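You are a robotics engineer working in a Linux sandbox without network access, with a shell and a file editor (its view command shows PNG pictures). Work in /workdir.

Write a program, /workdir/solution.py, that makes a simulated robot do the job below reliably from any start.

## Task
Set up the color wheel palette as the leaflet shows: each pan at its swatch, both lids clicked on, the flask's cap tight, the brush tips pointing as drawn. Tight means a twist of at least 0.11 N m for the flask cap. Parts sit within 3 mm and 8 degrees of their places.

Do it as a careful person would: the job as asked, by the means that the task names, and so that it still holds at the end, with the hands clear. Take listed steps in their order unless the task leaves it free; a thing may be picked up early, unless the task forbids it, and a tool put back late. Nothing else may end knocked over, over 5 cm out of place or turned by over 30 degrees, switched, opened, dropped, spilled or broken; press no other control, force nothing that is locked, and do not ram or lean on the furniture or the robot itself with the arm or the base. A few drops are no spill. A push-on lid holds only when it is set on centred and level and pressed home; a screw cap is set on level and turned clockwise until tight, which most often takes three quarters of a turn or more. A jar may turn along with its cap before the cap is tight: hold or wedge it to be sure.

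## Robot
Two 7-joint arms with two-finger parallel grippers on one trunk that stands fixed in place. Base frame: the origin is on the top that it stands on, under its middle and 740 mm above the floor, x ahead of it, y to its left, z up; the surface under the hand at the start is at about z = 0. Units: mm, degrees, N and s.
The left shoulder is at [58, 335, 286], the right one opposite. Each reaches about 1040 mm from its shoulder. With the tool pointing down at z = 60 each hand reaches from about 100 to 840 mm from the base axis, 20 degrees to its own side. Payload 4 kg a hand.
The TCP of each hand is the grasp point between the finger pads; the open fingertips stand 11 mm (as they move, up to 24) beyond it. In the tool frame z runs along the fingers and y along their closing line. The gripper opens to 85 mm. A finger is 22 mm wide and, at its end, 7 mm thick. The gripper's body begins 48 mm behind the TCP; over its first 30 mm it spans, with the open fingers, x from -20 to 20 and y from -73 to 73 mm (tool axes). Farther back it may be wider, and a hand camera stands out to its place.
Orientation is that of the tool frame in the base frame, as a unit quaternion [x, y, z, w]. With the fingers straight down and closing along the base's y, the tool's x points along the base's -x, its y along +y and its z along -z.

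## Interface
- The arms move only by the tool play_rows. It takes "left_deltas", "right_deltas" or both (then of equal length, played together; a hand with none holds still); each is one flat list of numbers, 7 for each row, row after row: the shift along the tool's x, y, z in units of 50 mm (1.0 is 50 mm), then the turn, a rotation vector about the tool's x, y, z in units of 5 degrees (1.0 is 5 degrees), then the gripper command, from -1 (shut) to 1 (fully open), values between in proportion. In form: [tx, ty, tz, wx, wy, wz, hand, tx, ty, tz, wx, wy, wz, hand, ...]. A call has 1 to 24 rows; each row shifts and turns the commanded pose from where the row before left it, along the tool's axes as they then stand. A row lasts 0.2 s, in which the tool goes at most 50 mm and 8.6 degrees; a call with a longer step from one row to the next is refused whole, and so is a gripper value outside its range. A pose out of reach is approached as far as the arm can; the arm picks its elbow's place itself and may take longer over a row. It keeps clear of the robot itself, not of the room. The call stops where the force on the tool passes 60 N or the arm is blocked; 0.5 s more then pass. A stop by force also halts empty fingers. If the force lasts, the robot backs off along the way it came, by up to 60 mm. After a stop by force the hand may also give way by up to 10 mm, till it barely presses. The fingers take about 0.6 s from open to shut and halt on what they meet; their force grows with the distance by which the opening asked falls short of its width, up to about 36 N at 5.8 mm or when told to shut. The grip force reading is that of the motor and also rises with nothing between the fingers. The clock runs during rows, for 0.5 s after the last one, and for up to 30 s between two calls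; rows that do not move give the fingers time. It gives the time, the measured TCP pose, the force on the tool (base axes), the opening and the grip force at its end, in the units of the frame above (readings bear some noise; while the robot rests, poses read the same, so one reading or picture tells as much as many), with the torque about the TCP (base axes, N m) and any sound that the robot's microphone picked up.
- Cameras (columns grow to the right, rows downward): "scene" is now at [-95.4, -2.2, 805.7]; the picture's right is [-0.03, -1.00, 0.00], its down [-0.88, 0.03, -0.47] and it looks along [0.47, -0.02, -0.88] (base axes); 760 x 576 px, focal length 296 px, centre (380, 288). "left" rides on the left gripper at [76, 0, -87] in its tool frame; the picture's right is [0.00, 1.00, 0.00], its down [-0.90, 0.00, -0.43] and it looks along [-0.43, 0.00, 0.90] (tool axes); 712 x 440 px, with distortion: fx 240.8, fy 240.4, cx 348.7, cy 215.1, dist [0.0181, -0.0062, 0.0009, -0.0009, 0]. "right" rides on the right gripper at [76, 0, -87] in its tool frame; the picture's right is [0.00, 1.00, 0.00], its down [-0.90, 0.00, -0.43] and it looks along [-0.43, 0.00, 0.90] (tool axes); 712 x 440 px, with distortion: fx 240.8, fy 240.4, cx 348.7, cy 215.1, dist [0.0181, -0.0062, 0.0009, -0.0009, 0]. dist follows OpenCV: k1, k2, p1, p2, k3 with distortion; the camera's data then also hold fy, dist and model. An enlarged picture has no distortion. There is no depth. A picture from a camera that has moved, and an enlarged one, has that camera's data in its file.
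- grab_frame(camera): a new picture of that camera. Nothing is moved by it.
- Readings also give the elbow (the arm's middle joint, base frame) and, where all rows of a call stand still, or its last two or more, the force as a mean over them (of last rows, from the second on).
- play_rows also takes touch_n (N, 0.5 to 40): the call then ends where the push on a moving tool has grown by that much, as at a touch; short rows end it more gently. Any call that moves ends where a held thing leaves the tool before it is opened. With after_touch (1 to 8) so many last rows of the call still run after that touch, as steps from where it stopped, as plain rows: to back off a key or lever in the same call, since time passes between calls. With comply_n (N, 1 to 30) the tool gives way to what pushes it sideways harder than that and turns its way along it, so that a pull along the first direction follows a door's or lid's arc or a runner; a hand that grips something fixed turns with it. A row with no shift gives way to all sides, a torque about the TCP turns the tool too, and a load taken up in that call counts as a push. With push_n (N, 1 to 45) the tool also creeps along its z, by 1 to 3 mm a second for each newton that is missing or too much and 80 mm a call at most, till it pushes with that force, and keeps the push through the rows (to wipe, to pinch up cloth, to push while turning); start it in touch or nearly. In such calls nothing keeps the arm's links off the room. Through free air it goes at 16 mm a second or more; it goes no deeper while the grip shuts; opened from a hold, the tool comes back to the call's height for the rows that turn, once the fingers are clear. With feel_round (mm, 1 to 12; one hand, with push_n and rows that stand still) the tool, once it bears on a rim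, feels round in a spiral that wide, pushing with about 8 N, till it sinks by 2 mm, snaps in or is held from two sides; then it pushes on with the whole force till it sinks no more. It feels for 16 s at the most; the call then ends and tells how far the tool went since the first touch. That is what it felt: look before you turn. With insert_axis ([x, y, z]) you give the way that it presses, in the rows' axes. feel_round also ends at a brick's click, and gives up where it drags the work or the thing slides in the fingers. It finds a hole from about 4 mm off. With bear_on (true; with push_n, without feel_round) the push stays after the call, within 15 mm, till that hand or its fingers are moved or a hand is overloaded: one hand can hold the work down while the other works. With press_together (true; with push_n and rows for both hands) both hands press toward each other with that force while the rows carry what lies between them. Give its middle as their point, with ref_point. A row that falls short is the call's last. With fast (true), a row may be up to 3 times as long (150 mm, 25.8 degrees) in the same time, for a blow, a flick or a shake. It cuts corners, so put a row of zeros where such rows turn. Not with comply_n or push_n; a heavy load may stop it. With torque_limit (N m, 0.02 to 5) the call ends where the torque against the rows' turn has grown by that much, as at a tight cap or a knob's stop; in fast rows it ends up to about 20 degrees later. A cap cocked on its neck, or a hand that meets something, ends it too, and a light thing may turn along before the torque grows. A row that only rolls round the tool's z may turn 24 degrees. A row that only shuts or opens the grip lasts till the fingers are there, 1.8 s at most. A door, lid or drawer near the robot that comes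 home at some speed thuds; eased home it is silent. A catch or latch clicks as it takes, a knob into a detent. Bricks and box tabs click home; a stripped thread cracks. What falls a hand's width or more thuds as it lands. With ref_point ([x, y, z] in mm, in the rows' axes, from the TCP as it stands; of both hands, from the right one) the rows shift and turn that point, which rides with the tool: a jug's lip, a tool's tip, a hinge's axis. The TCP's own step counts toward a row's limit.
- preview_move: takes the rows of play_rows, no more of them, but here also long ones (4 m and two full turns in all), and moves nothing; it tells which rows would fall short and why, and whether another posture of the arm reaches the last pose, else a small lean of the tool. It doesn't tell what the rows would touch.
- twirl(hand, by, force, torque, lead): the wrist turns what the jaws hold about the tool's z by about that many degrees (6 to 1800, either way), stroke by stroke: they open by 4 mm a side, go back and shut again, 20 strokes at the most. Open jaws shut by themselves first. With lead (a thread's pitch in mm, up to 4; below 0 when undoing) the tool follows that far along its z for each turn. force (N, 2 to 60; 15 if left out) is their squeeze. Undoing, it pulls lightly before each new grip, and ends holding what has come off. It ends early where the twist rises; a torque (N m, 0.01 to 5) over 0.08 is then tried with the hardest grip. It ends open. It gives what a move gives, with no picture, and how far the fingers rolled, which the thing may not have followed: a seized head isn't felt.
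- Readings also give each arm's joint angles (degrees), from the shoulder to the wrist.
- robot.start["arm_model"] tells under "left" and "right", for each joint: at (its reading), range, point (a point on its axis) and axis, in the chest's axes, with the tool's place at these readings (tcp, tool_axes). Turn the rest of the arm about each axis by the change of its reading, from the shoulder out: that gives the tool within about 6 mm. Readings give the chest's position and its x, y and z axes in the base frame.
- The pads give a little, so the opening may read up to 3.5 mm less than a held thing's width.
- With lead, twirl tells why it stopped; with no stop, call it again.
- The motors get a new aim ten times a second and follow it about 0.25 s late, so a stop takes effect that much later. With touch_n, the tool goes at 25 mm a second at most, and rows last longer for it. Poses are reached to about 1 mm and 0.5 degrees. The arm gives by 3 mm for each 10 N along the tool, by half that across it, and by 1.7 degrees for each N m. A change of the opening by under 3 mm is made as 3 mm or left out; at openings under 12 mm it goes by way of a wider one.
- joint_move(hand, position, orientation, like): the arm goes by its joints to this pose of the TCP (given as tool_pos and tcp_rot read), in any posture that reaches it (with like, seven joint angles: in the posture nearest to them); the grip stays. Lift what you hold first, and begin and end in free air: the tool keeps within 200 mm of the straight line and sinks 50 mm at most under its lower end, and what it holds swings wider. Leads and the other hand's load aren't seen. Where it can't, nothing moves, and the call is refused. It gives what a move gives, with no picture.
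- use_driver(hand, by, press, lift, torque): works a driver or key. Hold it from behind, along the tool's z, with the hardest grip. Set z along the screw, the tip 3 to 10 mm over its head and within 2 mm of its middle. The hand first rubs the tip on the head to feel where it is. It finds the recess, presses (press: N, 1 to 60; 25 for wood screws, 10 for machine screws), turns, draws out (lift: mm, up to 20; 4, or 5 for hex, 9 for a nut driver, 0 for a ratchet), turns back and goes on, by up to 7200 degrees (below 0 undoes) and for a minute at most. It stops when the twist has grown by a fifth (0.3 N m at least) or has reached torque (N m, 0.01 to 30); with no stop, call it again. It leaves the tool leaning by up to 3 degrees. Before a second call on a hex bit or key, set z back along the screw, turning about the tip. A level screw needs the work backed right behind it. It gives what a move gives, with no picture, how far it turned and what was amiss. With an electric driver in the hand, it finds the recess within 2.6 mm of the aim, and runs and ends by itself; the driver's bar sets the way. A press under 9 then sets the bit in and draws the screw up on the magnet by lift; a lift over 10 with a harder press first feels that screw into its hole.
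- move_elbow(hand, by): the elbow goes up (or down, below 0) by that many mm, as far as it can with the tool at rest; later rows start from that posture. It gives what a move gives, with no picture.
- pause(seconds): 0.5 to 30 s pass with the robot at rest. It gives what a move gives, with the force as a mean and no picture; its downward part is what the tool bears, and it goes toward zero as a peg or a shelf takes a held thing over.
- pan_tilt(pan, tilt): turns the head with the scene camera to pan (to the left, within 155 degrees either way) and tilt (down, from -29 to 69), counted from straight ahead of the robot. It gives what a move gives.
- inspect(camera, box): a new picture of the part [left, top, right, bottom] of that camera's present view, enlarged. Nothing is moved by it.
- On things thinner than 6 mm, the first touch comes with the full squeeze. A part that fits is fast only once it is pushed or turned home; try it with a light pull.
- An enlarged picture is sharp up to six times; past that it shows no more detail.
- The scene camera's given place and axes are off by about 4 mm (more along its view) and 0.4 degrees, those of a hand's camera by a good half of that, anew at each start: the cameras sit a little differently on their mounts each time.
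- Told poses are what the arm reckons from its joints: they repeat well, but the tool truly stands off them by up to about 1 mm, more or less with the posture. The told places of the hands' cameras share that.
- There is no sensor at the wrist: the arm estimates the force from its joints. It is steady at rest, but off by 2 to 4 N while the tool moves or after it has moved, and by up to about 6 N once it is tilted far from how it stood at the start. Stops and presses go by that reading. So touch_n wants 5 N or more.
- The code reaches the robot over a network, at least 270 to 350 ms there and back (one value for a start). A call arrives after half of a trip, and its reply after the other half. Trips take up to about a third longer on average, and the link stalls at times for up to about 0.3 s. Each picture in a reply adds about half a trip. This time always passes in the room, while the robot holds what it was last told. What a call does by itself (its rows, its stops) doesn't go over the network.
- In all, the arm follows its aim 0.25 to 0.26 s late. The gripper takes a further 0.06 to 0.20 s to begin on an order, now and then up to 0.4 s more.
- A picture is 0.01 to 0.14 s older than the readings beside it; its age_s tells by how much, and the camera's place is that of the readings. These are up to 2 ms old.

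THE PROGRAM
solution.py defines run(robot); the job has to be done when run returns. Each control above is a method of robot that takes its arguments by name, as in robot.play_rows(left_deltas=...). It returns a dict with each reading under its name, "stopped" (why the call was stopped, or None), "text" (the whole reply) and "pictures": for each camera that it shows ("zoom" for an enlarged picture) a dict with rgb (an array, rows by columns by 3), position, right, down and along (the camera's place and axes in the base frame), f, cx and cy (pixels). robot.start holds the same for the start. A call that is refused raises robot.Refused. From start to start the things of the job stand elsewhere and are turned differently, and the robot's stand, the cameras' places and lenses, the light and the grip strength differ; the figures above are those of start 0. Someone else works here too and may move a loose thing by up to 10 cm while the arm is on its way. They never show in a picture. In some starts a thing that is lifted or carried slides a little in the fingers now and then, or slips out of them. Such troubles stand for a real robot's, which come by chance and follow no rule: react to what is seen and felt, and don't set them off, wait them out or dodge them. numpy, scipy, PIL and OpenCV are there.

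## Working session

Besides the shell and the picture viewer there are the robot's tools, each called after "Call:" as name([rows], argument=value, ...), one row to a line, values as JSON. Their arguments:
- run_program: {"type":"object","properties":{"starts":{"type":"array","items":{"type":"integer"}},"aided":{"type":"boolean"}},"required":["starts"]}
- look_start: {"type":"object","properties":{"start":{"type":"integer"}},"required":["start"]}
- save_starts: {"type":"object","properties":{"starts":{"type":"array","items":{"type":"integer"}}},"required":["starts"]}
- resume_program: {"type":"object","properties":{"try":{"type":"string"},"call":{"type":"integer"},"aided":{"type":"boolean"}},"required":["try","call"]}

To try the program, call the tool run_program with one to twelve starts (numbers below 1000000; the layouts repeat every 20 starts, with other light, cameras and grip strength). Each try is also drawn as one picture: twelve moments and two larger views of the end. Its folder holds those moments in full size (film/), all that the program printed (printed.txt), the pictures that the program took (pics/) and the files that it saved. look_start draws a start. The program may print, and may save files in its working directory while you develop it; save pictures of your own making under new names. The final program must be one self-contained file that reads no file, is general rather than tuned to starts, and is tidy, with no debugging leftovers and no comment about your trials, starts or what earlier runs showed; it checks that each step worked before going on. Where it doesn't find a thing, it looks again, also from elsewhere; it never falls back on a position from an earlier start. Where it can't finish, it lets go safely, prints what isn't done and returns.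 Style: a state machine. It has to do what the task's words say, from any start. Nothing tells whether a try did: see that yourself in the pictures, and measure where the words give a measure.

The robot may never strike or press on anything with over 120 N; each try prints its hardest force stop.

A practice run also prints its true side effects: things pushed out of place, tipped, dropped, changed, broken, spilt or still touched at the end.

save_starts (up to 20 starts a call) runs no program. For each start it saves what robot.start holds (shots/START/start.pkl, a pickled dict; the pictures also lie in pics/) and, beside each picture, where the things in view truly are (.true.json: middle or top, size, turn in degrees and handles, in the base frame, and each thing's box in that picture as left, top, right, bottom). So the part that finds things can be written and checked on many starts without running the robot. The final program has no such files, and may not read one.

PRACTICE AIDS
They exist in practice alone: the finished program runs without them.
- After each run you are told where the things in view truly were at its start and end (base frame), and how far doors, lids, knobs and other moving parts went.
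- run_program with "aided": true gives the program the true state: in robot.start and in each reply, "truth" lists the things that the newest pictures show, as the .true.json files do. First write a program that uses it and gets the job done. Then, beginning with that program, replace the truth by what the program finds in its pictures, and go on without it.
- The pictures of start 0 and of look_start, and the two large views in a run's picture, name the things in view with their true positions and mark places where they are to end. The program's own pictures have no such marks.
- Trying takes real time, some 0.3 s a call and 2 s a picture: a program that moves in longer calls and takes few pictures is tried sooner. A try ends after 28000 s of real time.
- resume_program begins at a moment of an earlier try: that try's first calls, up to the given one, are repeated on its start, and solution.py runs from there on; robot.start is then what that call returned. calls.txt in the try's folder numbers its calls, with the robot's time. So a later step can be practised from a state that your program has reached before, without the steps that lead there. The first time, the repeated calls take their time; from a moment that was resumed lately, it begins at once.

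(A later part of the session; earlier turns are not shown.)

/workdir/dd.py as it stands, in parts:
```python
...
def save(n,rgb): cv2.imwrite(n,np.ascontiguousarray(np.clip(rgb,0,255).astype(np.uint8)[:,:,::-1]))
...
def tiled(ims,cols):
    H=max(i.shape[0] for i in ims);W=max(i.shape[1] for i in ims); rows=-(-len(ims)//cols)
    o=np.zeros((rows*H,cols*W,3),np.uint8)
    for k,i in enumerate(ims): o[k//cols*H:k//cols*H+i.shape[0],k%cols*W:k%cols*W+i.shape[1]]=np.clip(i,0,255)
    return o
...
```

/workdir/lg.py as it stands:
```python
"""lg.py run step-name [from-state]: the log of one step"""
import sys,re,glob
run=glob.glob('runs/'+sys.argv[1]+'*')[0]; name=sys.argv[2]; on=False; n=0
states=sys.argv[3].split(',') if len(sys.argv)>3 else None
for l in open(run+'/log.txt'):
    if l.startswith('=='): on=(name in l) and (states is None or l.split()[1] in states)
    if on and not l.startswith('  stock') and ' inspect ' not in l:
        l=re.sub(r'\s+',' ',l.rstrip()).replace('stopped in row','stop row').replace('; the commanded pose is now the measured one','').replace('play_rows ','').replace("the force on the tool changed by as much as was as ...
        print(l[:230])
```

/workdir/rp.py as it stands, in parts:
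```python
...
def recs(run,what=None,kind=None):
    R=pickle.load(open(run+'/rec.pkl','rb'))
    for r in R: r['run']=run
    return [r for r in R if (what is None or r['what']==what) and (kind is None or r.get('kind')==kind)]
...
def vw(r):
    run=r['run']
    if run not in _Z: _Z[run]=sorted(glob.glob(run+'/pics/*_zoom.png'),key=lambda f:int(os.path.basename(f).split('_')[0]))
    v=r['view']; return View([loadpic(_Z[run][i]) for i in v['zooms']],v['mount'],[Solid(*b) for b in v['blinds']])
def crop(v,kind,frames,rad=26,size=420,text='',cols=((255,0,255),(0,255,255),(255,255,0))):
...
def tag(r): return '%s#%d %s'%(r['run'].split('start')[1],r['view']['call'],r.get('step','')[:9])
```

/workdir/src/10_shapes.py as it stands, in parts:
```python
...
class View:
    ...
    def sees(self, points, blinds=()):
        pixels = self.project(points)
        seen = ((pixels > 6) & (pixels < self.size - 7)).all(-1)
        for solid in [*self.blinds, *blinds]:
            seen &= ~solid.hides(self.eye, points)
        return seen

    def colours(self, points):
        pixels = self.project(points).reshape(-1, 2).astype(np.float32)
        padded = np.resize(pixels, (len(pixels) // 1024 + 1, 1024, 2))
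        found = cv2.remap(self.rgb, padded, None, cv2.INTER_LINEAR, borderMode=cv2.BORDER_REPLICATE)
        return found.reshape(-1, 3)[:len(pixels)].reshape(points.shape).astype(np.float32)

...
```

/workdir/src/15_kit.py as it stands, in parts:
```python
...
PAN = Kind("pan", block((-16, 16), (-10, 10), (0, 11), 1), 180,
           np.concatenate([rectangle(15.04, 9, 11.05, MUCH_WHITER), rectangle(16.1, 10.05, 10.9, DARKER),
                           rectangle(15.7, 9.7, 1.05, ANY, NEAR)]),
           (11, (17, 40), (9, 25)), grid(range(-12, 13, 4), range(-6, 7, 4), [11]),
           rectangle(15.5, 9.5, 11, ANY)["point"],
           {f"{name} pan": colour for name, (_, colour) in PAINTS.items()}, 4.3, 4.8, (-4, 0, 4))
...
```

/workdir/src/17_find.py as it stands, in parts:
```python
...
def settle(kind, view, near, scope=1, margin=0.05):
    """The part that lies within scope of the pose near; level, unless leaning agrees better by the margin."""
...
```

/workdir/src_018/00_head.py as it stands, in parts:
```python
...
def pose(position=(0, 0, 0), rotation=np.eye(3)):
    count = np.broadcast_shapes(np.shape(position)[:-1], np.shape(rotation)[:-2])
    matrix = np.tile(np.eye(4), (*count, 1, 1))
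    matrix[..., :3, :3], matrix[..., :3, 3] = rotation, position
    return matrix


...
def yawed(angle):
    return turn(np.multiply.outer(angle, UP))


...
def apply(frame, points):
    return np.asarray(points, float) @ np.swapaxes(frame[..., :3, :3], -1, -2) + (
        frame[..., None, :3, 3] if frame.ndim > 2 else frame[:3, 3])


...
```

Call:
run_program(starts=[100,101,102,103,104,105,106,107,108,109,110,111], aided=false)

```text
start 100: the program ran to its end; ended at 890 s after 466 calls; force stops 0; side effects: none; picture: runs/019_start100/film.png
truly, at the start (base frame, mm): lemon whole pan middle [296.0, 283.0, 12.0], turned 175.0 degrees; ochre whole pan middle [240.0, 247.0, 12.0], turned 3.0 degrees; orange whole pan middle [420.0, 257.0, 12.0], turned 91.0 degrees; scarlet whole pan middle [426.0, 195.0, 12.0], turned -6.0 degrees; rose whole pan middle [349.0, 190.0, 12.0], turned -116.0 degrees; violet whole pan middle [205.0, 371.0, 6.0], turned -98.0 degrees; ultramarine whole pan middle [364.0, 247.0, 12.0], turned 0.0 degrees; turquoise whole pan middle [240.0, 195.0, 12.0], turned 5.0 degrees; sap green whole pan middle [302.0, 195.0, 12.0], turned 0.0 degrees; umber whole pan middle [240.0, 299.0, 12.0], turned 4.0 degrees; gray whole pan middle [412.0, 301.0, 12.0], turned -159.0 degrees; black whole pan middle [351.0, 305.0, 12.0], turned -153.0 degrees; dipper cup middle [240.0, -220.0, 18.0], turned -90.0 degrees; dipper cup middle [155.0, -306.0, 12.0], turned 20.0 degrees; square water flask middle [383.0, -220.0, 33.0], turned -87.0 degrees; red travel brush middle [445.0, -253.0, 23.0], turned -160.0 degrees
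truly, at the end (base frame, mm): lemon whole pan middle [428.0, 23.0, 29.0], turned -180.0 degrees; ochre whole pan middle [416.0, -21.0, 29.0], turned -30.0 degrees; orange whole pan middle [384.0, -53.0, 29.0], turned 120.0 degrees; scarlet whole pan middle [340.0, -65.0, 29.0], turned 90.0 degrees; rose whole pan middle [297.0, -53.0, 29.0], turned -120.0 degrees; violet whole pan middle [265.0, -21.0, 29.0], turned -150.0 degrees; ultramarine whole pan middle [252.0, 23.0, 29.0], turned 0.0 degrees; turquoise whole pan middle [264.0, 67.0, 29.0], turned -30.0 degrees; sap green whole pan middle [296.0, 100.0, 29.0], turned -60.0 degrees; umber whole pan middle [340.0, 112.0, 29.0], turned 90.0 degrees; gray whole pan middle [384.0, 100.0, 29.0], turned -120.0 degrees; black whole pan middle [417.0, 68.0, 29.0], turned -150.0 degrees; dipper cup middle [340.0, 69.0, 35.0], turned -130.0 degrees; dipper cup middle [340.0, -23.0, 35.0], turned 29.0 degrees; square water flask middle [340.0, 23.0, 50.0], turned -90.0 degrees; red travel brush middle [328.0, -117.0, 35.0], turned 55.0 degrees
rose pan, grasp: it is not where it was seen
The palette is set up.

start 101: the program ran to its end; ended at 1013 s after 521 calls; force stops 0; side effects: none; picture: runs/019_start101/film.png
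truly, at the start (base frame, mm): lemon whole pan middle [252.0, 347.0, 12.0], turned 4.0 degrees; ochre whole pan middle [190.0, 347.0, 12.0], turned 3.0 degrees; orange whole pan middle [376.0, 347.0, 12.0], turned -3.0 degrees; scarlet whole pan middle [376.0, 295.0, 12.0], turned -6.0 degrees; rose whole pan middle [314.0, 295.0, 12.0], turned 0.0 degrees; violet whole pan middle [257.0, 439.0, 9.0], turned -26.0 degrees; ultramarine whole pan middle [314.0, 347.0, 12.0], turned 0.0 degrees; turquoise whole pan middle [190.0, 295.0, 12.0], turned 5.0 degrees; sap green whole pan middle [252.0, 295.0, 12.0], turned 0.0 degrees; umber whole pan middle [193.0, 433.0, 11.0], turned -54.0 degrees; gray whole pan middle [376.0, 399.0, 12.0], turned 1.0 degrees; black whole pan middle [314.0, 399.0, 12.0], turned 2.0 degrees; dipper cup middle [300.0, -292.0, 12.0], turned 69.0 degrees; dipper cup middle [59.0, -176.0, 12.0], turned -143.0 degrees; square water flask middle [333.0, -120.0, 33.0], turned -87.0 degrees; red travel brush middle [395.0, -153.0, 23.0], turned -160.0 degrees
truly, at the end (base frame, mm): lemon whole pan middle [378.0, 124.0, 29.0], turned 0.0 degrees; ochre whole pan middle [366.0, 79.0, 29.0], turned -30.0 degrees; orange whole pan middle [334.0, 47.0, 29.0], turned -60.0 degrees; scarlet whole pan middle [290.0, 35.0, 29.0], turned 91.0 degrees; rose whole pan middle [246.0, 47.0, 29.0], turned 60.0 degrees; violet whole pan middle [215.0, 79.0, 29.0], turned 30.0 degrees; ultramarine whole pan middle [202.0, 124.0, 29.0], turned 0.0 degrees; turquoise whole pan middle [214.0, 167.0, 29.0], turned -29.0 degrees; sap green whole pan middle [246.0, 199.0, 29.0], turned -60.0 degrees; umber whole pan middle [290.0, 212.0, 29.0], turned 90.0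 degrees; gray whole pan middle [334.0, 200.0, 29.0], turned 60.0 degrees; black whole pan middle [366.0, 167.0, 29.0], turned 30.0 degrees; dipper cup middle [290.0, 77.0, 35.0], turned 84.0 degrees; dipper cup middle [290.0, 169.0, 35.0], turned -141.0 degrees; square water flask middle [290.0, 123.0, 50.0], turned -89.0 degrees; red travel brush middle [278.0, -18.0, 35.0], turned 56.0 degrees
umber pan, grasp: it is not where it was seen
right cup's lid, seat: it does not go into its seat
The palette is set up.

start 102: the program ran to its end; ended at 902 s after 502 calls; force stops 0; side effects: none; picture: runs/019_start102/film.png
truly, at the start (base frame, mm): lemon whole pan middle [315.0, 294.0, 12.0], turned -16.0 degrees; ochre whole pan middle [240.0, 297.0, 12.0], turned 3.0 degrees; orange whole pan middle [426.0, 297.0, 12.0], turned -3.0 degrees; scarlet whole pan middle [426.0, 245.0, 12.0], turned -6.0 degrees; rose whole pan middle [364.0, 245.0, 12.0], turned 0.0 degrees; violet whole pan middle [278.0, 422.0, 6.0], turned 163.0 degrees; ultramarine whole pan middle [364.0, 297.0, 12.0], turned 0.0 degrees; turquoise whole pan middle [240.0, 245.0, 12.0], turned 5.0 degrees; sap green whole pan middle [302.0, 245.0, 12.0], turned 0.0 degrees; umber whole pan middle [217.0, 386.0, 10.0], turned -46.0 degrees; gray whole pan middle [444.0, 356.0, 12.0], turned -172.0 degrees; black whole pan middle [354.0, 355.0, 12.0], turned -167.0 degrees; dipper cup middle [115.0, -161.0, 12.0], turned 63.0 degrees; dipper cup middle [110.0, -252.0, 12.0], turned 102.0 degrees; square water flask middle [383.0, -170.0, 33.0], turned -87.0 degrees; red travel brush middle [445.0, -203.0, 23.0], turned -156.0 degrees
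truly, at the end (base frame, mm): lemon whole pan middle [428.0, 73.0, 29.0], turned 0.0 degrees; ochre whole pan middle [417.0, 29.0, 29.0], turned -31.0 degrees; orange whole pan middle [385.0, -3.0, 29.0], turned -60.0 degrees; scarlet whole pan middle [341.0, -15.0, 29.0], turned 90.0 degrees; rose whole pan middle [296.0, -4.0, 29.0], turned 60.0 degrees; violet whole pan middle [264.0, 29.0, 29.0], turned -150.0 degrees; ultramarine whole pan middle [252.0, 72.0, 29.0], turned 0.0 degrees; turquoise whole pan middle [264.0, 118.0, 29.0], turned -30.0 degrees; sap green whole pan middle [297.0, 149.0, 29.0], turned -60.0 degrees; umber whole pan middle [339.0, 161.0, 29.0], turned -90.0 degrees; gray whole pan middle [384.0, 150.0, 29.0], turned -120.0 degrees; black whole pan middle [416.0, 118.0, 29.0], turned -150.0 degrees; dipper cup middle [340.0, 119.0, 35.0], turned 50.0 degrees; dipper cup middle [340.0, 27.0, 35.0], turned 115.0 degrees; square water flask middle [340.0, 73.0, 50.0], turned -90.0 degrees; red travel brush middle [329.0, -68.0, 35.0], turned -90.0 degrees
gray pan, carry: it slipped out of the fingers
umber pan, grasp: it is not where it was seen
The palette is set up.

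start 103: the program ran to its end; ended at 1586 s after 800 calls; force stops 0; side effects: none; picture: runs/019_start103/film.png
truly, at the start (base frame, mm): lemon whole pan middle [250.0, 317.0, 12.0], turned 159.0 degrees; ochre whole pan middle [190.0, 297.0, 12.0], turned 3.0 degrees; orange whole pan middle [407.0, 302.0, 12.0], turned 17.0 degrees; scarlet whole pan middle [389.0, 248.0, 12.0], turned -32.0 degrees; rose whole pan middle [314.0, 245.0, 12.0], turned 0.0 degrees; violet whole pan middle [260.0, 388.0, 10.0], turned 40.0 degrees; ultramarine whole pan middle [314.0, 297.0, 12.0], turned 0.0 degrees; turquoise whole pan middle [190.0, 245.0, 12.0], turned 5.0 degrees; sap green whole pan middle [252.0, 245.0, 12.0], turned 0.0 degrees; umber whole pan middle [190.0, 349.0, 12.0], turned 4.0 degrees; gray whole pan middle [376.0, 349.0, 12.0], turned 1.0 degrees; black whole pan middle [314.0, 349.0, 12.0], turned 2.0 degrees; dipper cup middle [97.0, -167.0, 12.0], turned -128.0 degrees; dipper cup middle [95.0, -245.0, 12.0], turned 176.0 degrees; square water flask middle [333.0, -170.0, 33.0], turned -87.0 degrees; red travel brush middle [395.0, -203.0, 23.0], turned -160.0 degrees
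truly, at the end (base frame, mm): lemon whole pan middle [378.0, 73.0, 29.0], turned -180.0 degrees; ochre whole pan middle [366.0, 29.0, 29.0], turned -30.0 degrees; orange whole pan middle [334.0, -3.0, 29.0], turned -60.0 degrees; scarlet whole pan middle [290.0, -15.0, 29.0], turned -90.0 degrees; rose whole pan middle [246.0, -3.0, 29.0], turned 60.0 degrees; violet whole pan middle [214.0, 30.0, 29.0], turned -150.0 degrees; ultramarine whole pan middle [202.0, 73.0, 29.0], turned 0.0 degrees; turquoise whole pan middle [213.0, 117.0, 29.0], turned -31.0 degrees; sap green whole pan middle [246.0, 150.0, 29.0], turned -60.0 degrees; umber whole pan middle [290.0, 161.0, 29.0], turned -90.0 degrees; gray whole pan middle [334.0, 150.0, 29.0], turned 60.0 degrees; black whole pan middle [366.0, 117.0, 29.0], turned 30.0 degrees; dipper cup middle [290.0, 119.0, 35.0], turned -119.0 degrees; dipper cup middle [289.0, 27.0, 35.0], turned 173.0 degrees; square water flask middle [290.0, 73.0, 50.0], turned -90.0 degrees; red travel brush middle [279.0, -68.0, 35.0], turned 49.0 degrees
flask's cap, seat: the palette is not where it was
flask's cap, seat: the palette is not where it was
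flask's cap, seat: the palette is not where it was
flask's cap, grasp: it is not where it was seen
flask's cap, seat: the palette is not where it was
flask's cap, seat: the palette is not where it was
flask's cap, seat: the palette is not where it was
flask's cap, seat: the palette is not where it was
flask's cap, grasp: it is not where it was seen
flask's cap, seat: the palette is not where it was
flask's cap, seat: the palette is not where it was
flask's cap, seat: the palette is not where it was
green brush, seat: the palette is not where it was
green brush, verify: it does not sit in its seat
The palette is set up.

start 104: the program ran to its end; ended at 907 s after 482 calls; force stops 0; side effects: none; picture: runs/019_start104/film.png
truly, at the start (base frame, mm): lemon whole pan middle [302.0, 247.0, 12.0], turned 4.0 degrees; ochre whole pan middle [240.0, 247.0, 12.0], turned 3.0 degrees; orange whole pan middle [426.0, 247.0, 12.0], turned -3.0 degrees; scarlet whole pan middle [426.0, 195.0, 12.0], turned -6.0 degrees; rose whole pan middle [364.0, 195.0, 12.0], turned 0.0 degrees; violet whole pan middle [313.0, 299.0, 12.0], turned -177.0 degrees; ultramarine whole pan middle [379.0, 248.0, 12.0], turned -55.0 degrees; turquoise whole pan middle [240.0, 195.0, 12.0], turned 5.0 degrees; sap green whole pan middle [302.0, 195.0, 12.0], turned 0.0 degrees; umber whole pan middle [255.0, 337.0, 9.0], turned 178.0 degrees; gray whole pan middle [426.0, 299.0, 12.0], turned 1.0 degrees; black whole pan middle [377.0, 298.0, 12.0], turned -64.0 degrees; dipper cup middle [240.0, -220.0, 18.0], turned -90.0 degrees; dipper cup middle [201.0, -279.0, 17.0], turned 67.0 degrees; square water flask middle [383.0, -220.0, 33.0], turned -87.0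 degrees; red travel brush middle [445.0, -253.0, 23.0], turned -161.0 degrees
truly, at the end (base frame, mm): lemon whole pan middle [428.0, 23.0, 29.0], turned 0.0 degrees; ochre whole pan middle [416.0, -21.0, 29.0], turned -31.0 degrees; orange whole pan middle [384.0, -54.0, 29.0], turned -60.0 degrees; scarlet whole pan middle [340.0, -65.0, 29.0], turned 90.0 degrees; rose whole pan middle [297.0, -53.0, 29.0], turned 60.0 degrees; violet whole pan middle [264.0, -20.0, 29.0], turned -150.0 degrees; ultramarine whole pan middle [253.0, 23.0, 29.0], turned 0.0 degrees; turquoise whole pan middle [263.0, 67.0, 29.0], turned -31.0 degrees; sap green whole pan middle [296.0, 99.0, 29.0], turned -60.0 degrees; umber whole pan middle [341.0, 111.0, 29.0], turned 90.0 degrees; gray whole pan middle [384.0, 100.0, 29.0], turned 60.0 degrees; black whole pan middle [416.0, 67.0, 29.0], turned 30.0 degrees; dipper cup middle [340.0, 70.0, 35.0], turned -144.0 degrees; dipper cup middle [340.0, -23.0, 35.0], turned 72.0 degrees; square water flask middle [340.0, 23.0, 50.0], turned -90.0 degrees; red travel brush middle [329.0, -118.0, 35.0], turned 60.0 degrees
black pan, grasp: it is not where it was seen
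umber pan, grasp: it is not where it was seen
The palette is set up.

start 105: the program ran to its end; ended at 999 s after 506 calls; force stops 0; side effects: none; picture: runs/019_start105/film.png
truly, at the start (base frame, mm): lemon whole pan middle [278.0, 157.0, 12.0], turned 78.0 degrees; ochre whole pan middle [210.0, 160.0, 12.0], turned -172.0 degrees; orange whole pan middle [426.0, 147.0, 12.0], turned -3.0 degrees; scarlet whole pan middle [418.0, 78.0, 12.0], turned 103.0 degrees; rose whole pan middle [375.0, 88.0, 12.0], turned 117.0 degrees; violet whole pan middle [283.0, 269.0, 6.0], turned 85.0 degrees; ultramarine whole pan middle [364.0, 147.0, 12.0], turned 0.0 degrees; turquoise whole pan middle [240.0, 95.0, 12.0], turned 5.0 degrees; sap green whole pan middle [302.0, 95.0, 12.0], turned 0.0 degrees; umber whole pan middle [173.0, 220.0, 6.0], turned 150.0 degrees; gray whole pan middle [426.0, 199.0, 12.0], turned 1.0 degrees; black whole pan middle [364.0, 199.0, 12.0], turned 2.0 degrees; dipper cup middle [201.0, -321.0, 17.0], turned -55.0 degrees; square water flask middle [383.0, -320.0, 33.0], turned -87.0 degrees; red travel brush middle [445.0, -353.0, 23.0], turned -155.0 degrees; green travel brush middle [485.0, -356.0, 23.0], turned -95.0 degrees
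truly, at the end (base frame, mm): lemon whole pan middle [428.0, -76.0, 29.0], turned 0.0 degrees; ochre whole pan middle [416.0, -122.0, 29.0], turned 150.0 degrees; orange whole pan middle [385.0, -153.0, 29.0], turned -60.0 degrees; scarlet whole pan middle [341.0, -166.0, 29.0], turned 90.0 degrees; rose whole pan middle [296.0, -154.0, 29.0], turned 60.0 degrees; violet whole pan middle [264.0, -120.0, 29.0], turned 30.0 degrees; ultramarine whole pan middle [252.0, -78.0, 29.0], turned 0.0 degrees; turquoise whole pan middle [264.0, -33.0, 29.0], turned -30.0 degrees; sap green whole pan middle [296.0, -1.0, 29.0], turned -60.0 degrees; umber whole pan middle [340.0, 10.0, 29.0], turned 90.0 degrees; gray whole pan middle [385.0, 0.0, 29.0], turned 60.0 degrees; black whole pan middle [417.0, -33.0, 29.0], turned 30.0 degrees; dipper cup middle [340.0, -30.0, 35.0], turned -88.0 degrees; dipper cup middle [341.0, -123.0, 35.0], turned -90.0 degrees; square water flask middle [340.0, -77.0, 50.0], turned -90.0 degrees; red travel brush middle [330.0, -218.0, 35.0], turned 50.0 degrees
ochre pan, seat: it does not show in the fingers
The palette is set up.

start 106: the program ran to its end; ended at 822 s after 474 calls; force stops 0; side effects: none; picture: runs/019_start106/film.png
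truly, at the start (base frame, mm): lemon whole pan middle [302.0, 297.0, 12.0], turned 4.0 degrees; ochre whole pan middle [205.0, 334.0, 11.0], turned 169.0 degrees; orange whole pan middle [426.0, 297.0, 12.0], turned -3.0 degrees; scarlet whole pan middle [417.0, 228.0, 12.0], turned 174.0 degrees; rose whole pan middle [364.0, 245.0, 12.0], turned 0.0 degrees; violet whole pan middle [302.0, 349.0, 12.0], turned -6.0 degrees; ultramarine whole pan middle [364.0, 297.0, 12.0], turned 0.0 degrees; turquoise whole pan middle [240.0, 245.0, 12.0], turned 5.0 degrees; sap green whole pan middle [302.0, 245.0, 12.0], turned 0.0 degrees; umber whole pan middle [228.0, 416.0, 6.0], turned 93.0 degrees; gray whole pan middle [441.0, 349.0, 12.0], turned -69.0 degrees; black whole pan middle [364.0, 349.0, 12.0], turned 2.0 degrees; dipper cup middle [290.0, -344.0, 12.0], turned -174.0 degrees; dipper cup middle [103.0, -237.0, 12.0], turned -110.0 degrees; square water flask middle [383.0, -170.0, 33.0], turned -87.0 degrees; red travel brush middle [445.0, -203.0, 23.0], turned -157.0 degrees
truly, at the end (base frame, mm): lemon whole pan middle [428.0, 73.0, 29.0], turned 0.0 degrees; ochre whole pan middle [416.0, 30.0, 29.0], turned 150.0 degrees; orange whole pan middle [384.0, -4.0, 29.0], turned -60.0 degrees; scarlet whole pan middle [339.0, -15.0, 29.0], turned 90.0 degrees; rose whole pan middle [296.0, -4.0, 29.0], turned 60.0 degrees; violet whole pan middle [263.0, 29.0, 29.0], turned 30.0 degrees; ultramarine whole pan middle [252.0, 74.0, 29.0], turned 0.0 degrees; turquoise whole pan middle [264.0, 117.0, 29.0], turned -29.0 degrees; sap green whole pan middle [296.0, 149.0, 29.0], turned -60.0 degrees; umber whole pan middle [339.0, 161.0, 29.0], turned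 90.0 degrees; gray whole pan middle [384.0, 149.0, 29.0], turned -120.0 degrees; black whole pan middle [416.0, 117.0, 29.0], turned 30.0 degrees; dipper cup middle [340.0, 27.0, 35.0], turned -143.0 degrees; dipper cup middle [340.0, 119.0, 35.0], turned -176.0 degrees; square water flask middle [341.0, 73.0, 50.0], turned -90.0 degrees; red travel brush middle [328.0, -67.0, 35.0], turned -90.0 degrees
The palette is set up.

start 107: the program ran to its end; ended at 1008 s after 519 calls; force stops 0; side effects: none; picture: runs/019_start107/film.png
truly, at the start (base frame, mm): lemon whole pan middle [302.0, 347.0, 12.0], turned 4.0 degrees; ochre whole pan middle [240.0, 347.0, 12.0], turned 3.0 degrees; orange whole pan middle [426.0, 347.0, 12.0], turned -3.0 degrees; scarlet whole pan middle [445.0, 280.0, 12.0], turned 121.0 degrees; rose whole pan middle [373.0, 300.0, 12.0], turned 57.0 degrees; violet whole pan middle [281.0, 440.0, 9.0], turned 115.0 degrees; ultramarine whole pan middle [364.0, 347.0, 12.0], turned 0.0 degrees; turquoise whole pan middle [240.0, 295.0, 12.0], turned 5.0 degrees; sap green whole pan middle [302.0, 295.0, 12.0], turned 0.0 degrees; gray whole pan middle [426.0, 399.0, 12.0], turned 1.0 degrees; black whole pan middle [364.0, 399.0, 12.0], turned 2.0 degrees; dipper cup middle [90.0, -125.0, 12.0], turned -145.0 degrees; dipper cup middle [100.0, -204.0, 12.0], turned 63.0 degrees; square water flask middle [383.0, -120.0, 33.0], turned -87.0 degrees; red travel brush middle [445.0, -153.0, 23.0], turned -155.0 degrees; green travel brush middle [485.0, -156.0, 23.0], turned -95.0 degrees
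truly, at the end (base frame, mm): lemon whole pan middle [428.0, 123.0, 29.0], turned 0.0 degrees; ochre whole pan middle [416.0, 79.0, 29.0], turned -30.0 degrees; orange whole pan middle [385.0, 47.0, 29.0], turned -60.0 degrees; scarlet whole pan middle [340.0, 35.0, 29.0], turned 90.0 degrees; rose whole pan middle [296.0, 46.0, 29.0], turned 59.0 degrees; violet whole pan middle [264.0, 79.0, 29.0], turned -150.0 degrees; ultramarine whole pan middle [251.0, 122.0, 29.0], turned 0.0 degrees; turquoise whole pan middle [264.0, 167.0, 29.0], turned -30.0 degrees; sap green whole pan middle [296.0, 199.0, 29.0], turned -60.0 degrees; umber whole pan middle [341.0, 212.0, 29.0], turned -90.0 degrees; gray whole pan middle [384.0, 199.0, 29.0], turned 60.0 degrees; black whole pan middle [417.0, 167.0, 29.0], turned 30.0 degrees; dipper cup middle [340.0, 169.0, 35.0], turned -167.0 degrees; dipper cup middle [340.0, 77.0, 35.0], turned 41.0 degrees; square water flask middle [340.0, 123.0, 50.0], turned -90.0 degrees; red travel brush middle [328.0, -17.0, 35.0], turned -90.0 degrees
orange pan, carry: it slipped out of the fingers
gray pan, carry: it slipped out of the fingers
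The palette is set up.

start 108: the program ran to its end; ended at 1020 s after 515 calls; force stops 0; side effects: none; picture: runs/019_start108/film.png
truly, at the start (base frame, mm): lemon whole pan middle [302.0, 147.0, 12.0], turned 4.0 degrees; ochre whole pan middle [235.0, 168.0, 12.0], turned -175.0 degrees; orange whole pan middle [412.0, 161.0, 12.0], turned 20.0 degrees; scarlet whole pan middle [426.0, 95.0, 12.0], turned -6.0 degrees; rose whole pan middle [364.0, 95.0, 12.0], turned 0.0 degrees; violet whole pan middle [328.0, 273.0, 6.0], turned -109.0 degrees; ultramarine whole pan middle [364.0, 147.0, 12.0], turned 0.0 degrees; turquoise whole pan middle [240.0, 95.0, 12.0], turned 5.0 degrees; sap green whole pan middle [302.0, 95.0, 12.0], turned 0.0 degrees; umber whole pan middle [232.0, 289.0, 6.0], turned 47.0 degrees; gray whole pan middle [426.0, 199.0, 12.0], turned 1.0 degrees; black whole pan middle [364.0, 199.0, 12.0], turned 2.0 degrees; dipper cup middle [181.0, -313.0, 12.0], turned -48.0 degrees; square water flask middle [383.0, -320.0, 33.0], turned -87.0 degrees; red travel brush middle [445.0, -353.0, 23.0], turned -155.0 degrees; green travel brush middle [485.0, -356.0, 23.0], turned -95.0 degrees
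truly, at the end (base frame, mm): lemon whole pan middle [417.0, -121.0, 29.0], turned -30.0 degrees; ochre whole pan middle [429.0, -76.0, 29.0], turned -180.0 degrees; orange whole pan middle [384.0, -153.0, 29.0], turned -60.0 degrees; scarlet whole pan middle [339.0, -164.0, 29.0], turned -90.0 degrees; rose whole pan middle [296.0, -154.0, 29.0], turned 60.0 degrees; violet whole pan middle [263.0, -121.0, 29.0], turned -150.0 degrees; ultramarine whole pan middle [252.0, -77.0, 29.0], turned 0.0 degrees; turquoise whole pan middle [264.0, -32.0, 29.0], turned -30.0 degrees; sap green whole pan middle [296.0, -1.0, 29.0], turned -60.0 degrees; umber whole pan middle [340.0, 12.0, 29.0], turned 90.0 degrees; gray whole pan middle [384.0, -1.0, 29.0], turned 60.0 degrees; black whole pan middle [417.0, -33.0, 29.0], turned 30.0 degrees; dipper cup middle [340.0, -30.0, 35.0], turned -64.0 degrees; dipper cup middle [339.0, -123.0, 35.0], turned -166.0 degrees; square water flask middle [340.0, -77.0, 50.0], turned -90.0 degrees; red travel brush middle [328.0, -217.0, 35.0], turned -90.0 degrees
scarlet pan, grasp: it is not where it was seen
right cup's lid, grasp: it is not where it was seen
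right cup's lid, grasp: it is not where it was seen
The palette is set up.

start 109: the program ran to its end; ended at 961 s after 503 calls; force stops 0; side effects: none; picture: runs/019_start109/film.png
truly, at the start (base frame, mm): lemon whole pan middle [302.0, 347.0, 12.0], turned 4.0 degrees; ochre whole pan middle [204.0, 347.0, 11.0], turned 57.0 degrees; orange whole pan middle [426.0, 347.0, 12.0], turned -3.0 degrees; scarlet whole pan middle [426.0, 295.0, 12.0], turned -6.0 degrees; rose whole pan middle [364.0, 295.0, 12.0], turned 0.0 degrees; violet whole pan middle [302.0, 399.0, 12.0], turned -6.0 degrees; ultramarine whole pan middle [364.0, 347.0, 12.0], turned 0.0 degrees; turquoise whole pan middle [240.0, 295.0, 12.0], turned 5.0 degrees; sap green whole pan middle [302.0, 295.0, 12.0], turned 0.0 degrees; umber whole pan middle [233.0, 422.0, 12.0], turned -5.0 degrees; gray whole pan middle [426.0, 399.0, 12.0], turned 1.0 degrees; black whole pan middle [364.0, 399.0, 12.0], turned 2.0 degrees; dipper cup middle [140.0, -131.0, 12.0], turned -153.0 degrees; dipper cup middle [117.0, -202.0, 12.0], turned -147.0 degrees; square water flask middle [383.0, -120.0, 33.0], turned -87.0 degrees; red travel brush middle [445.0, -153.0, 23.0], turned -162.0 degrees
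truly, at the end (base frame, mm): lemon whole pan middle [428.0, 123.0, 29.0], turned 0.0 degrees; ochre whole pan middle [417.0, 79.0, 29.0], turned -30.0 degrees; orange whole pan middle [385.0, 47.0, 29.0], turned -60.0 degrees; scarlet whole pan middle [340.0, 35.0, 29.0], turned 90.0 degrees; rose whole pan middle [296.0, 47.0, 29.0], turned 60.0 degrees; violet whole pan middle [263.0, 79.0, 29.0], turned 30.0 degrees; ultramarine whole pan middle [252.0, 124.0, 29.0], turned 0.0 degrees; turquoise whole pan middle [263.0, 166.0, 29.0], turned -30.0 degrees; sap green whole pan middle [296.0, 200.0, 29.0], turned -60.0 degrees; umber whole pan middle [339.0, 211.0, 29.0], turned 90.0 degrees; gray whole pan middle [384.0, 200.0, 29.0], turned 60.0 degrees; black whole pan middle [417.0, 167.0, 29.0], turned 30.0 degrees; dipper cup middle [339.0, 169.0, 35.0], turned 179.0 degrees; dipper cup middle [340.0, 77.0, 35.0], turned -158.0 degrees; square water flask middle [340.0, 123.0, 50.0], turned -88.0 degrees; red travel brush middle [329.0, -17.0, 35.0], turned -90.0 degrees
right cup's lid, grasp: a pose is out of reach
right cup's lid, grasp: it is not where it was seen
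The palette is set up.

start 110: the program ran to its end; ended at 1133 s after 575 calls; force stops 0; side effects: none; picture: runs/019_start110/film.png
truly, at the start (base frame, mm): lemon whole pan middle [252.0, 197.0, 12.0], turned 4.0 degrees; ochre whole pan middle [190.0, 197.0, 12.0], turned 3.0 degrees; orange whole pan middle [376.0, 197.0, 12.0], turned -3.0 degrees; scarlet whole pan middle [376.0, 145.0, 12.0], turned -6.0 degrees; rose whole pan middle [327.0, 123.0, 12.0], turned 10.0 degrees; violet whole pan middle [243.0, 329.0, 6.0], turned -64.0 degrees; ultramarine whole pan middle [314.0, 197.0, 12.0], turned 0.0 degrees; turquoise whole pan middle [190.0, 145.0, 12.0], turned 5.0 degrees; sap green whole pan middle [252.0, 145.0, 12.0], turned 0.0 degrees; umber whole pan middle [168.0, 286.0, 10.0], turned 119.0 degrees; gray whole pan middle [376.0, 249.0, 12.0], turned 1.0 degrees; black whole pan middle [314.0, 249.0, 12.0], turned 2.0 degrees; dipper cup middle [208.0, -282.0, 18.0], turned -21.0 degrees; square water flask middle [348.0, -254.0, 33.0], turned -174.0 degrees; red travel brush middle [395.0, -303.0, 23.0], turned -157.0 degrees; green travel brush middle [435.0, -306.0, 23.0], turned -95.0 degrees
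truly, at the end (base frame, mm): lemon whole pan middle [379.0, -27.0, 29.0], turned 0.0 degrees; ochre whole pan middle [366.0, -70.0, 29.0], turned -30.0 degrees; orange whole pan middle [334.0, -103.0, 29.0], turned -59.0 degrees; scarlet whole pan middle [290.0, -115.0, 29.0], turned 90.0 degrees; rose whole pan middle [246.0, -103.0, 29.0], turned 60.0 degrees; violet whole pan middle [214.0, -72.0, 29.0], turned -150.0 degrees; ultramarine whole pan middle [201.0, -26.0, 29.0], turned 0.0 degrees; turquoise whole pan middle [214.0, 17.0, 29.0], turned -30.0 degrees; sap green whole pan middle [246.0, 50.0, 29.0], turned -60.0 degrees; umber whole pan middle [290.0, 61.0, 29.0], turned 90.0 degrees; gray whole pan middle [335.0, 50.0, 29.0], turned 60.0 degrees; black whole pan middle [367.0, 17.0, 29.0], turned 30.0 degrees; dipper cup middle [290.0, 19.0, 35.0], turned -62.0 degrees; dipper cup middle [290.0, -73.0, 35.0], turned 70.0 degrees; square water flask middle [290.0, -27.0, 50.0], turned -180.0 degrees; red travel brush middle [279.0, -168.0, 35.0], turned 90.0 degrees
lemon pan, grasp: the fingers did not close on it
umber pan, grasp: it is not where it was seen
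umber pan, grasp: it is not where it was seen
umber pan, grasp: it is not where it was seen
umber pan, grasp: it is not where it was seen
right cup, grasp: it is not where it was seen
The palette is set up.

start 111: the program ran to its end; ended at 815 s after 458 calls; force stops 0; side effects: none; picture: runs/019_start111/film.png
truly, at the start (base frame, mm): lemon whole pan middle [302.0, 347.0, 12.0], turned 4.0 degrees; ochre whole pan middle [240.0, 347.0, 12.0], turned 3.0 degrees; orange whole pan middle [450.0, 336.0, 12.0], turned -141.0 degrees; scarlet whole pan middle [418.0, 287.0, 12.0], turned 108.0 degrees; rose whole pan middle [364.0, 295.0, 12.0], turned 0.0 degrees; violet whole pan middle [315.0, 424.0, 12.0], turned 17.0 degrees; ultramarine whole pan middle [364.0, 347.0, 12.0], turned 0.0 degrees; turquoise whole pan middle [240.0, 295.0, 12.0], turned 5.0 degrees; sap green whole pan middle [302.0, 295.0, 12.0], turned 0.0 degrees; umber whole pan middle [255.0, 440.0, 9.0], turned 133.0 degrees; gray whole pan middle [426.0, 399.0, 12.0], turned 1.0 degrees; black whole pan middle [364.0, 399.0, 12.0], turned 2.0 degrees; dipper cup middle [298.0, -289.0, 12.0], turned -85.0 degrees; dipper cup middle [158.0, -223.0, 12.0], turned 118.0 degrees; square water flask middle [398.0, -120.0, 33.0], turned 168.0 degrees; red travel brush middle [445.0, -153.0, 23.0], turned -159.0 degrees
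truly, at the end (base frame, mm): lemon whole pan middle [429.0, 124.0, 29.0], turned 0.0 degrees; ochre whole pan middle [417.0, 79.0, 29.0], turned -30.0 degrees; orange whole pan middle [384.0, 46.0, 29.0], turned -60.0 degrees; scarlet whole pan middle [341.0, 35.0, 29.0], turned 90.0 degrees; rose whole pan middle [296.0, 47.0, 29.0], turned 60.0 degrees; violet whole pan middle [264.0, 80.0, 29.0], turned 30.0 degrees; ultramarine whole pan middle [252.0, 124.0, 29.0], turned 0.0 degrees; turquoise whole pan middle [263.0, 167.0, 29.0], turned -30.0 degrees; sap green whole pan middle [296.0, 199.0, 29.0], turned -60.0 degrees; umber whole pan middle [341.0, 211.0, 29.0], turned 90.0 degrees; gray whole pan middle [384.0, 200.0, 29.0], turned 60.0 degrees; black whole pan middle [417.0, 167.0, 29.0], turned 30.0 degrees; dipper cup middle [340.0, 77.0, 35.0], turned -72.0 degrees; dipper cup middle [340.0, 170.0, 35.0], turned 112.0 degrees; square water flask middle [340.0, 124.0, 50.0], turned 180.0 degrees; red travel brush middle [329.0, -18.0, 35.0], turned 48.0 degrees
left cup's lid, approach: the fingers cannot get at it
The palette is set up.
```

```bash
cd /workdir; ls runs/019_start108 runs/019_start108/film | head -40; grep -n "stock" runs/019_start108/log.txt | head -8 | cut -c1-900; python lg.py 019_start108 "ochre" | head -70
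```

```text
runs/019_start108:
calls.txt
film
film.png
log.txt
pics
printed.txt
rec.pkl
solution.py

runs/019_start108/film:
00_0s.png
01_42s.png
02_70s.png
03_115s.png
04_167s.png
05_235s.png
06_293s.png
07_411s.png
08_587s.png
09_769s.png
10_887s.png
11_1020s.png
15:  stock 20 oran[419 166 10]1.0 turq[244 100 10]1.0 scar[431 100 12]1.0 sap [307 100 10]1.0 umbe[234 294 10]1.0 viol[331 278  9]1.0 rose[370 100 10]1.0 gray[433 205  9]0.9 blac[370 205 11]0.9 ultr[370 152 10]0.9 flas[ 386 -319  32]0.9 red [ 448 -333  24]0.9 lid[ 276 -398  10]0.9 lid[ 295 -306  11]0.9 gree[ 488 -333  24]0.9 ochr[239 174 10]0.8 cup[ 182 -310  14]0.8 cap[ 399 -378  12]0.9 lemo[307 152 10]0.6 ultr[187 631  9]0.6
56:  stock 20 scar[427 95 11]1.0 gray[427 199 10]1.0 oran[413 161 11]0.9 ultr[365 147 10]0.9 rose[365 94 11]0.8 blac[365 199 10]1.0
73:  stock 19 scar[483 69 10]1.0 gray[426 199 10]0.9 oran[413 161 11]0.9 ultr[364 146 10]0.9 blac[364 199  9]0.9 sap [302 94 10]0.9 viol[364 94 10]0.7
79:  stock 19 scar[483 69 10]1.0 ultr[364 146 10]1.0 rose[364 94 10]0.9 oran[413 161 11]0.9
120:  stock 18 ultr[364 146 10]1.0 oran[413 161 11]1.0 gray[426 199 10]1.0 blac[364 199  9]1.0 rose[364 94 10]0.9 viol[331 278  9]1.0
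179:  stock 18 lemo[236 167 10]1.0 sap [302 94 10]0.9 turq[242 94 11]0.9 umbe[232 288  7]0.7 gray[303 147 12]0.6
221:  stock 17 sap [302 94 10]1.0 turq[242 94 10]1.0 lemo[236 167 11]0.9 umbe[232 288  6]0.8
262:  stock 16 turq[241 94 10]1.0 sap [302 94 10]1.0
== APPROACH ochre pan (real 189 cpu 17)
 plan left thing [239.32 173.84 4.52] yaw 4.8 tilt 0.0 agr 0.87 odd 0.06 lean 10 w 20/34 spin -35 h 50 q [-26. 35. -80. 124. 30. 59. 104.]
 #76 l n3 p[382.2, -149.2, 163.9] F[-1.0, 2.0, -1.2] w26.8 t139
 #77 l n1 p[382.0, -149.2, 163.0] F[-1.0, 2.1, -1.3] w85.1 t141
 #78 joint_move l n0 p[266.7, 176.2, 164.1] F[0.1, 1.7, 0.2] w85.1 t149
 plan left thing [302.95 146.65 6.24] yaw 3.5 tilt 0.0 agr 0.81 odd 0.46 lean -0 w 20/34 spin -33 h 50 q [-18. 33. -78. 122. 39. 57. 95.]
 #80 joint_move l n0 p[302.6, 146.2, 164.0] F[-1.6, 2.1, 1.3] w85.1 t153
== GRASP ochre pan (real 209 cpu 19)
 #81 l n5 p[303.5, 146.9, 54.8] F[0.6, 1.3, 0.3] w34.3 t154
 near [303.3 146.52 5.59] yaw 4.1 tilt 0.0 agr 1.00 odd 0.05 moved [ 0.4 -0.1 -0.6] 0.5
 #83 l n1 p[303.4, 146.3, 44.4] F[0.2, 1.9, 0.1] w34.3 t156
 #84 l n4 {'touch_n': 7.0} p[304.0, 146.6, 29.8] F[-0.4, 0.7, 1.0] w34.3 t158
 #85 l n1 p[303.7, 146.9, 33.8] F[-0.6, 2.1, 0.3] w34.3 t159
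 #86 l n1 p[303.3, 146.9, 33.7] F[-0.4, 2.2, 0.2] w20.0 t160
== CARRY ochre pan (real 221 cpu 19)
 #87 l n4 p[302.9, 147.1, 78.3] F[0.7, 1.9, -2.0] w20.0 t162
 #88 l n13 p[417.8, -120.5, 77.5] F[-0.5, 2.1, 0.7] w19.6 t166
== SEAT ochre pan (real 227 cpu 19)
 held [-1.28 0.05 27.31] dr [ 0.1 -1.1 -0.2] d [-1.42 0.05 -0.8 ] agr 0.99
 wheel [340.82 -77.83 22.94] yaw 0.2 tilt 0.1 agr 0.99
 off seat [ 1.66 1.38 27.1 ] r[ 0.1 -1.4 0.2]
 #90 l n1 p[416.4, -121.5, 62.9] F[0.7, 1.3, 1.1] w19.6 t167
 #91 l n3 p[416.8, -121.1, 59.2] F[0.0, 0.7, 1.0] w19.6 t169
 held [-1.36 -0.25 27.21] dr [ 0.1 -1.3 -0.2] d [-1.5 -0.25 -0.9 ] agr 1.00
 wheel [341.07 -77.79 22.97] yaw 0.2 tilt 0.1 agr 0.92
 off seat [0.39 0.03 8.81] r[ 0.4 -0.4 -0.2]
 #93 l n10 {'touch_n': 7.0} p[417.1, -120.1, 52.6] F[-0.7, 2.6, 1.4] w19.6 t172 stop row 9 (left hand): TOUCH
 down [0.21 1.01 2.21] r[ 0.3 -0.6 -0.2]
 down [0.21 1.01 2.21] r[ 0.3 -0.6 -0.2]
== RELEASE ochre pan (real 237 cpu 19)
 #94 l n1 p[417.0, -120.6, 52.6] F[-0.7, 1.7, 0.7] w27.3 t174
== VERIFY ochre pan (real 239 cpu 19)
 #95 l n1 p[416.7, -120.7, 71.4] F[1.5, 2.7, -1.8] w27.3 t175
 wheel [340.66 -77.88 22.92] yaw 0.1 tilt 0.2 agr 0.93
 sits ochre pan True [ 0.98 0.47 -0.39] yaw 0.1 tilt 0.2 agr 1.00 unlike 0.32
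== CHOOSE ochre pan (real 241 cpu 19)
```

View /workdir/runs/019_start108/film.png

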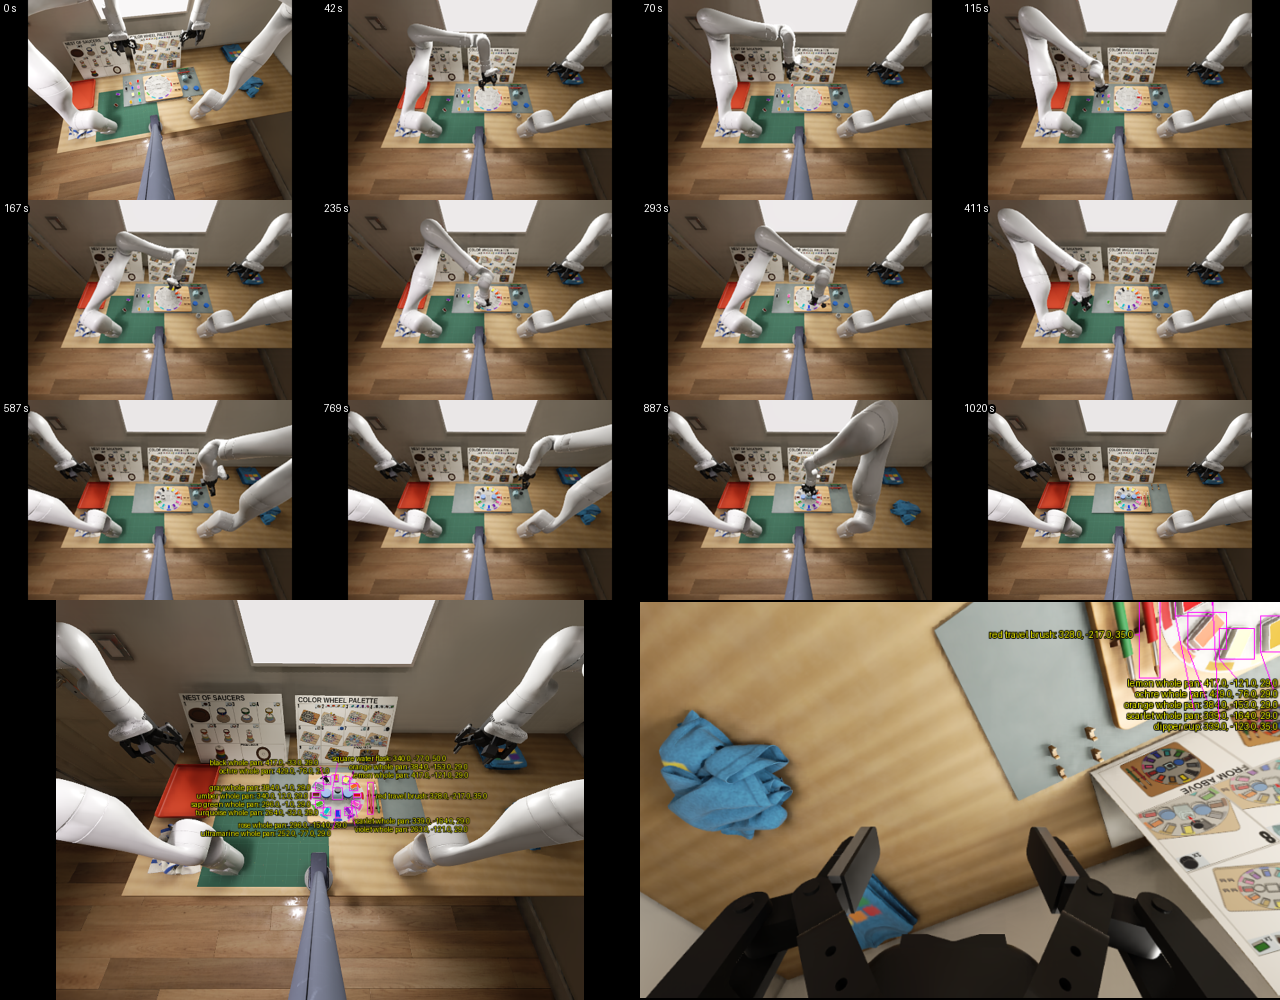

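```bash
cd /workdir; cat dd.py; cat > /tmp/a.py <<'EOF'
from rp import *
R=recs('runs/019_start108')
S=[r for r in R if r['what']=='stock']
ims=[]
for r in [S[0],S[5]]+[r for r in R if r['what']=='near'][3:5]:
    v=vw(r); print(r['what'],r['view']['call'],v.rgb.shape)
    for p in ([303,147,6],[236,167,6]):
        f=pose(p)
        if v.sees(np.array([p],float))[0]:
            ims.append(crop(v,PAN,[f],40,400,tag(r),cols=(None,)))
            t=settle(PAN,v,pose(p,yawed(4)),3)
            spots, whites = (apply(t.frame, points) for points in (PAN.spots, PAN.whites))
            print(p,t.agreement,np.percentile(v.colours(spots),85,axis=0),np.percentile(v.colours(whites),70,axis=0),sorted([(round(b,2),a) for a,b in t.unlike.items()])[:3])
save(tiled(ims,3),'v/d5.png') if False else cv2.imwrite('v/d5.png',np.vstack([np.hstack((ims+[ims[0]*0]*3)[i:i+3]) for i in range(0,len(ims),3)])[...,::-1])
EOF
PYTHONPATH=. python /tmp/a.py
```

```text
"""dev: load the survey collections"""
import glob,json,pickle,cv2,numpy as np,os
np.set_printoptions(precision=2,suppress=True,linewidth=170)
def loadpic(png):
    d=json.load(open(png[:-4]+'.json')); d['rgb']=cv2.imread(png)[:,:,::-1].copy(); return d
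def save(n,rgb): cv2.imwrite(n,np.ascontiguousarray(np.clip(rgb,0,255).astype(np.uint8)[:,:,::-1]))
RUNS=sorted(glob.glob('runs/010_*')+glob.glob('runs/011_*'))
def survey(run):
    F=sorted(glob.glob(run+'/pics/*_zoom.png')); o=pickle.load(open(run+'/c1.pkl','rb')); out={}; i=0; truth={}
    for k,v in o.items():
        out[k]=[loadpic(f) for f in F[i:i+len(v)]]; i+=len(v)
        for z in v:
            for t in (z['truth'] or []):
                key=(t['name'],round(t['centre'][0]/10),round(t['centre'][1]/10)); truth[key]=t
    return out,list(truth.values())
def tiled(ims,cols):
    H=max(i.shape[0] for i in ims);W=max(i.shape[1] for i in ims); rows=-(-len(ims)//cols)
    o=np.zeros((rows*H,cols*W,3),np.uint8)
    for k,i in enumerate(ims): o[k//cols*H:k//cols*H+i.shape[0],k%cols*W:k%cols*W+i.shape[1]]=np.clip(i,0,255)
    return o
def mosaic(ps):
    f=ps[0]['f']; x0=min(-p['cx'] for p in ps); y0=min(-p['cy'] for p in ps)
    x1=max(p['rgb'].shape[1]-p['cx'] for p in ps); y1=max(p['rgb'].shape[0]-p['cy'] for p in ps)
    o=np.zeros((int(y1-y0),int(x1-x0),3),np.uint8)
    for p in ps: cv2.warpAffine(p['rgb'],np.float32([[1,0,-p['cx']-x0],[0,1,-p['cy']-y0]]),o.shape[1::-1],o,borderMode=cv2.BORDER_TRANSPARENT)
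    return dict(ps[0],rgb=o,cx=-x0,cy=-y0)Traceback (most recent call last):
  File "/tmp/a.py", line 1, in <module>
    from rp import *
  File "/workdir/rp.py", line 2, in <module>
    from dd import *
  File "/workdir/dd.py", line 2, in <module>
    import glob,json,pickle,cv2,numpy as np,os
ModuleNotFoundError: No module named 'cv2'
```

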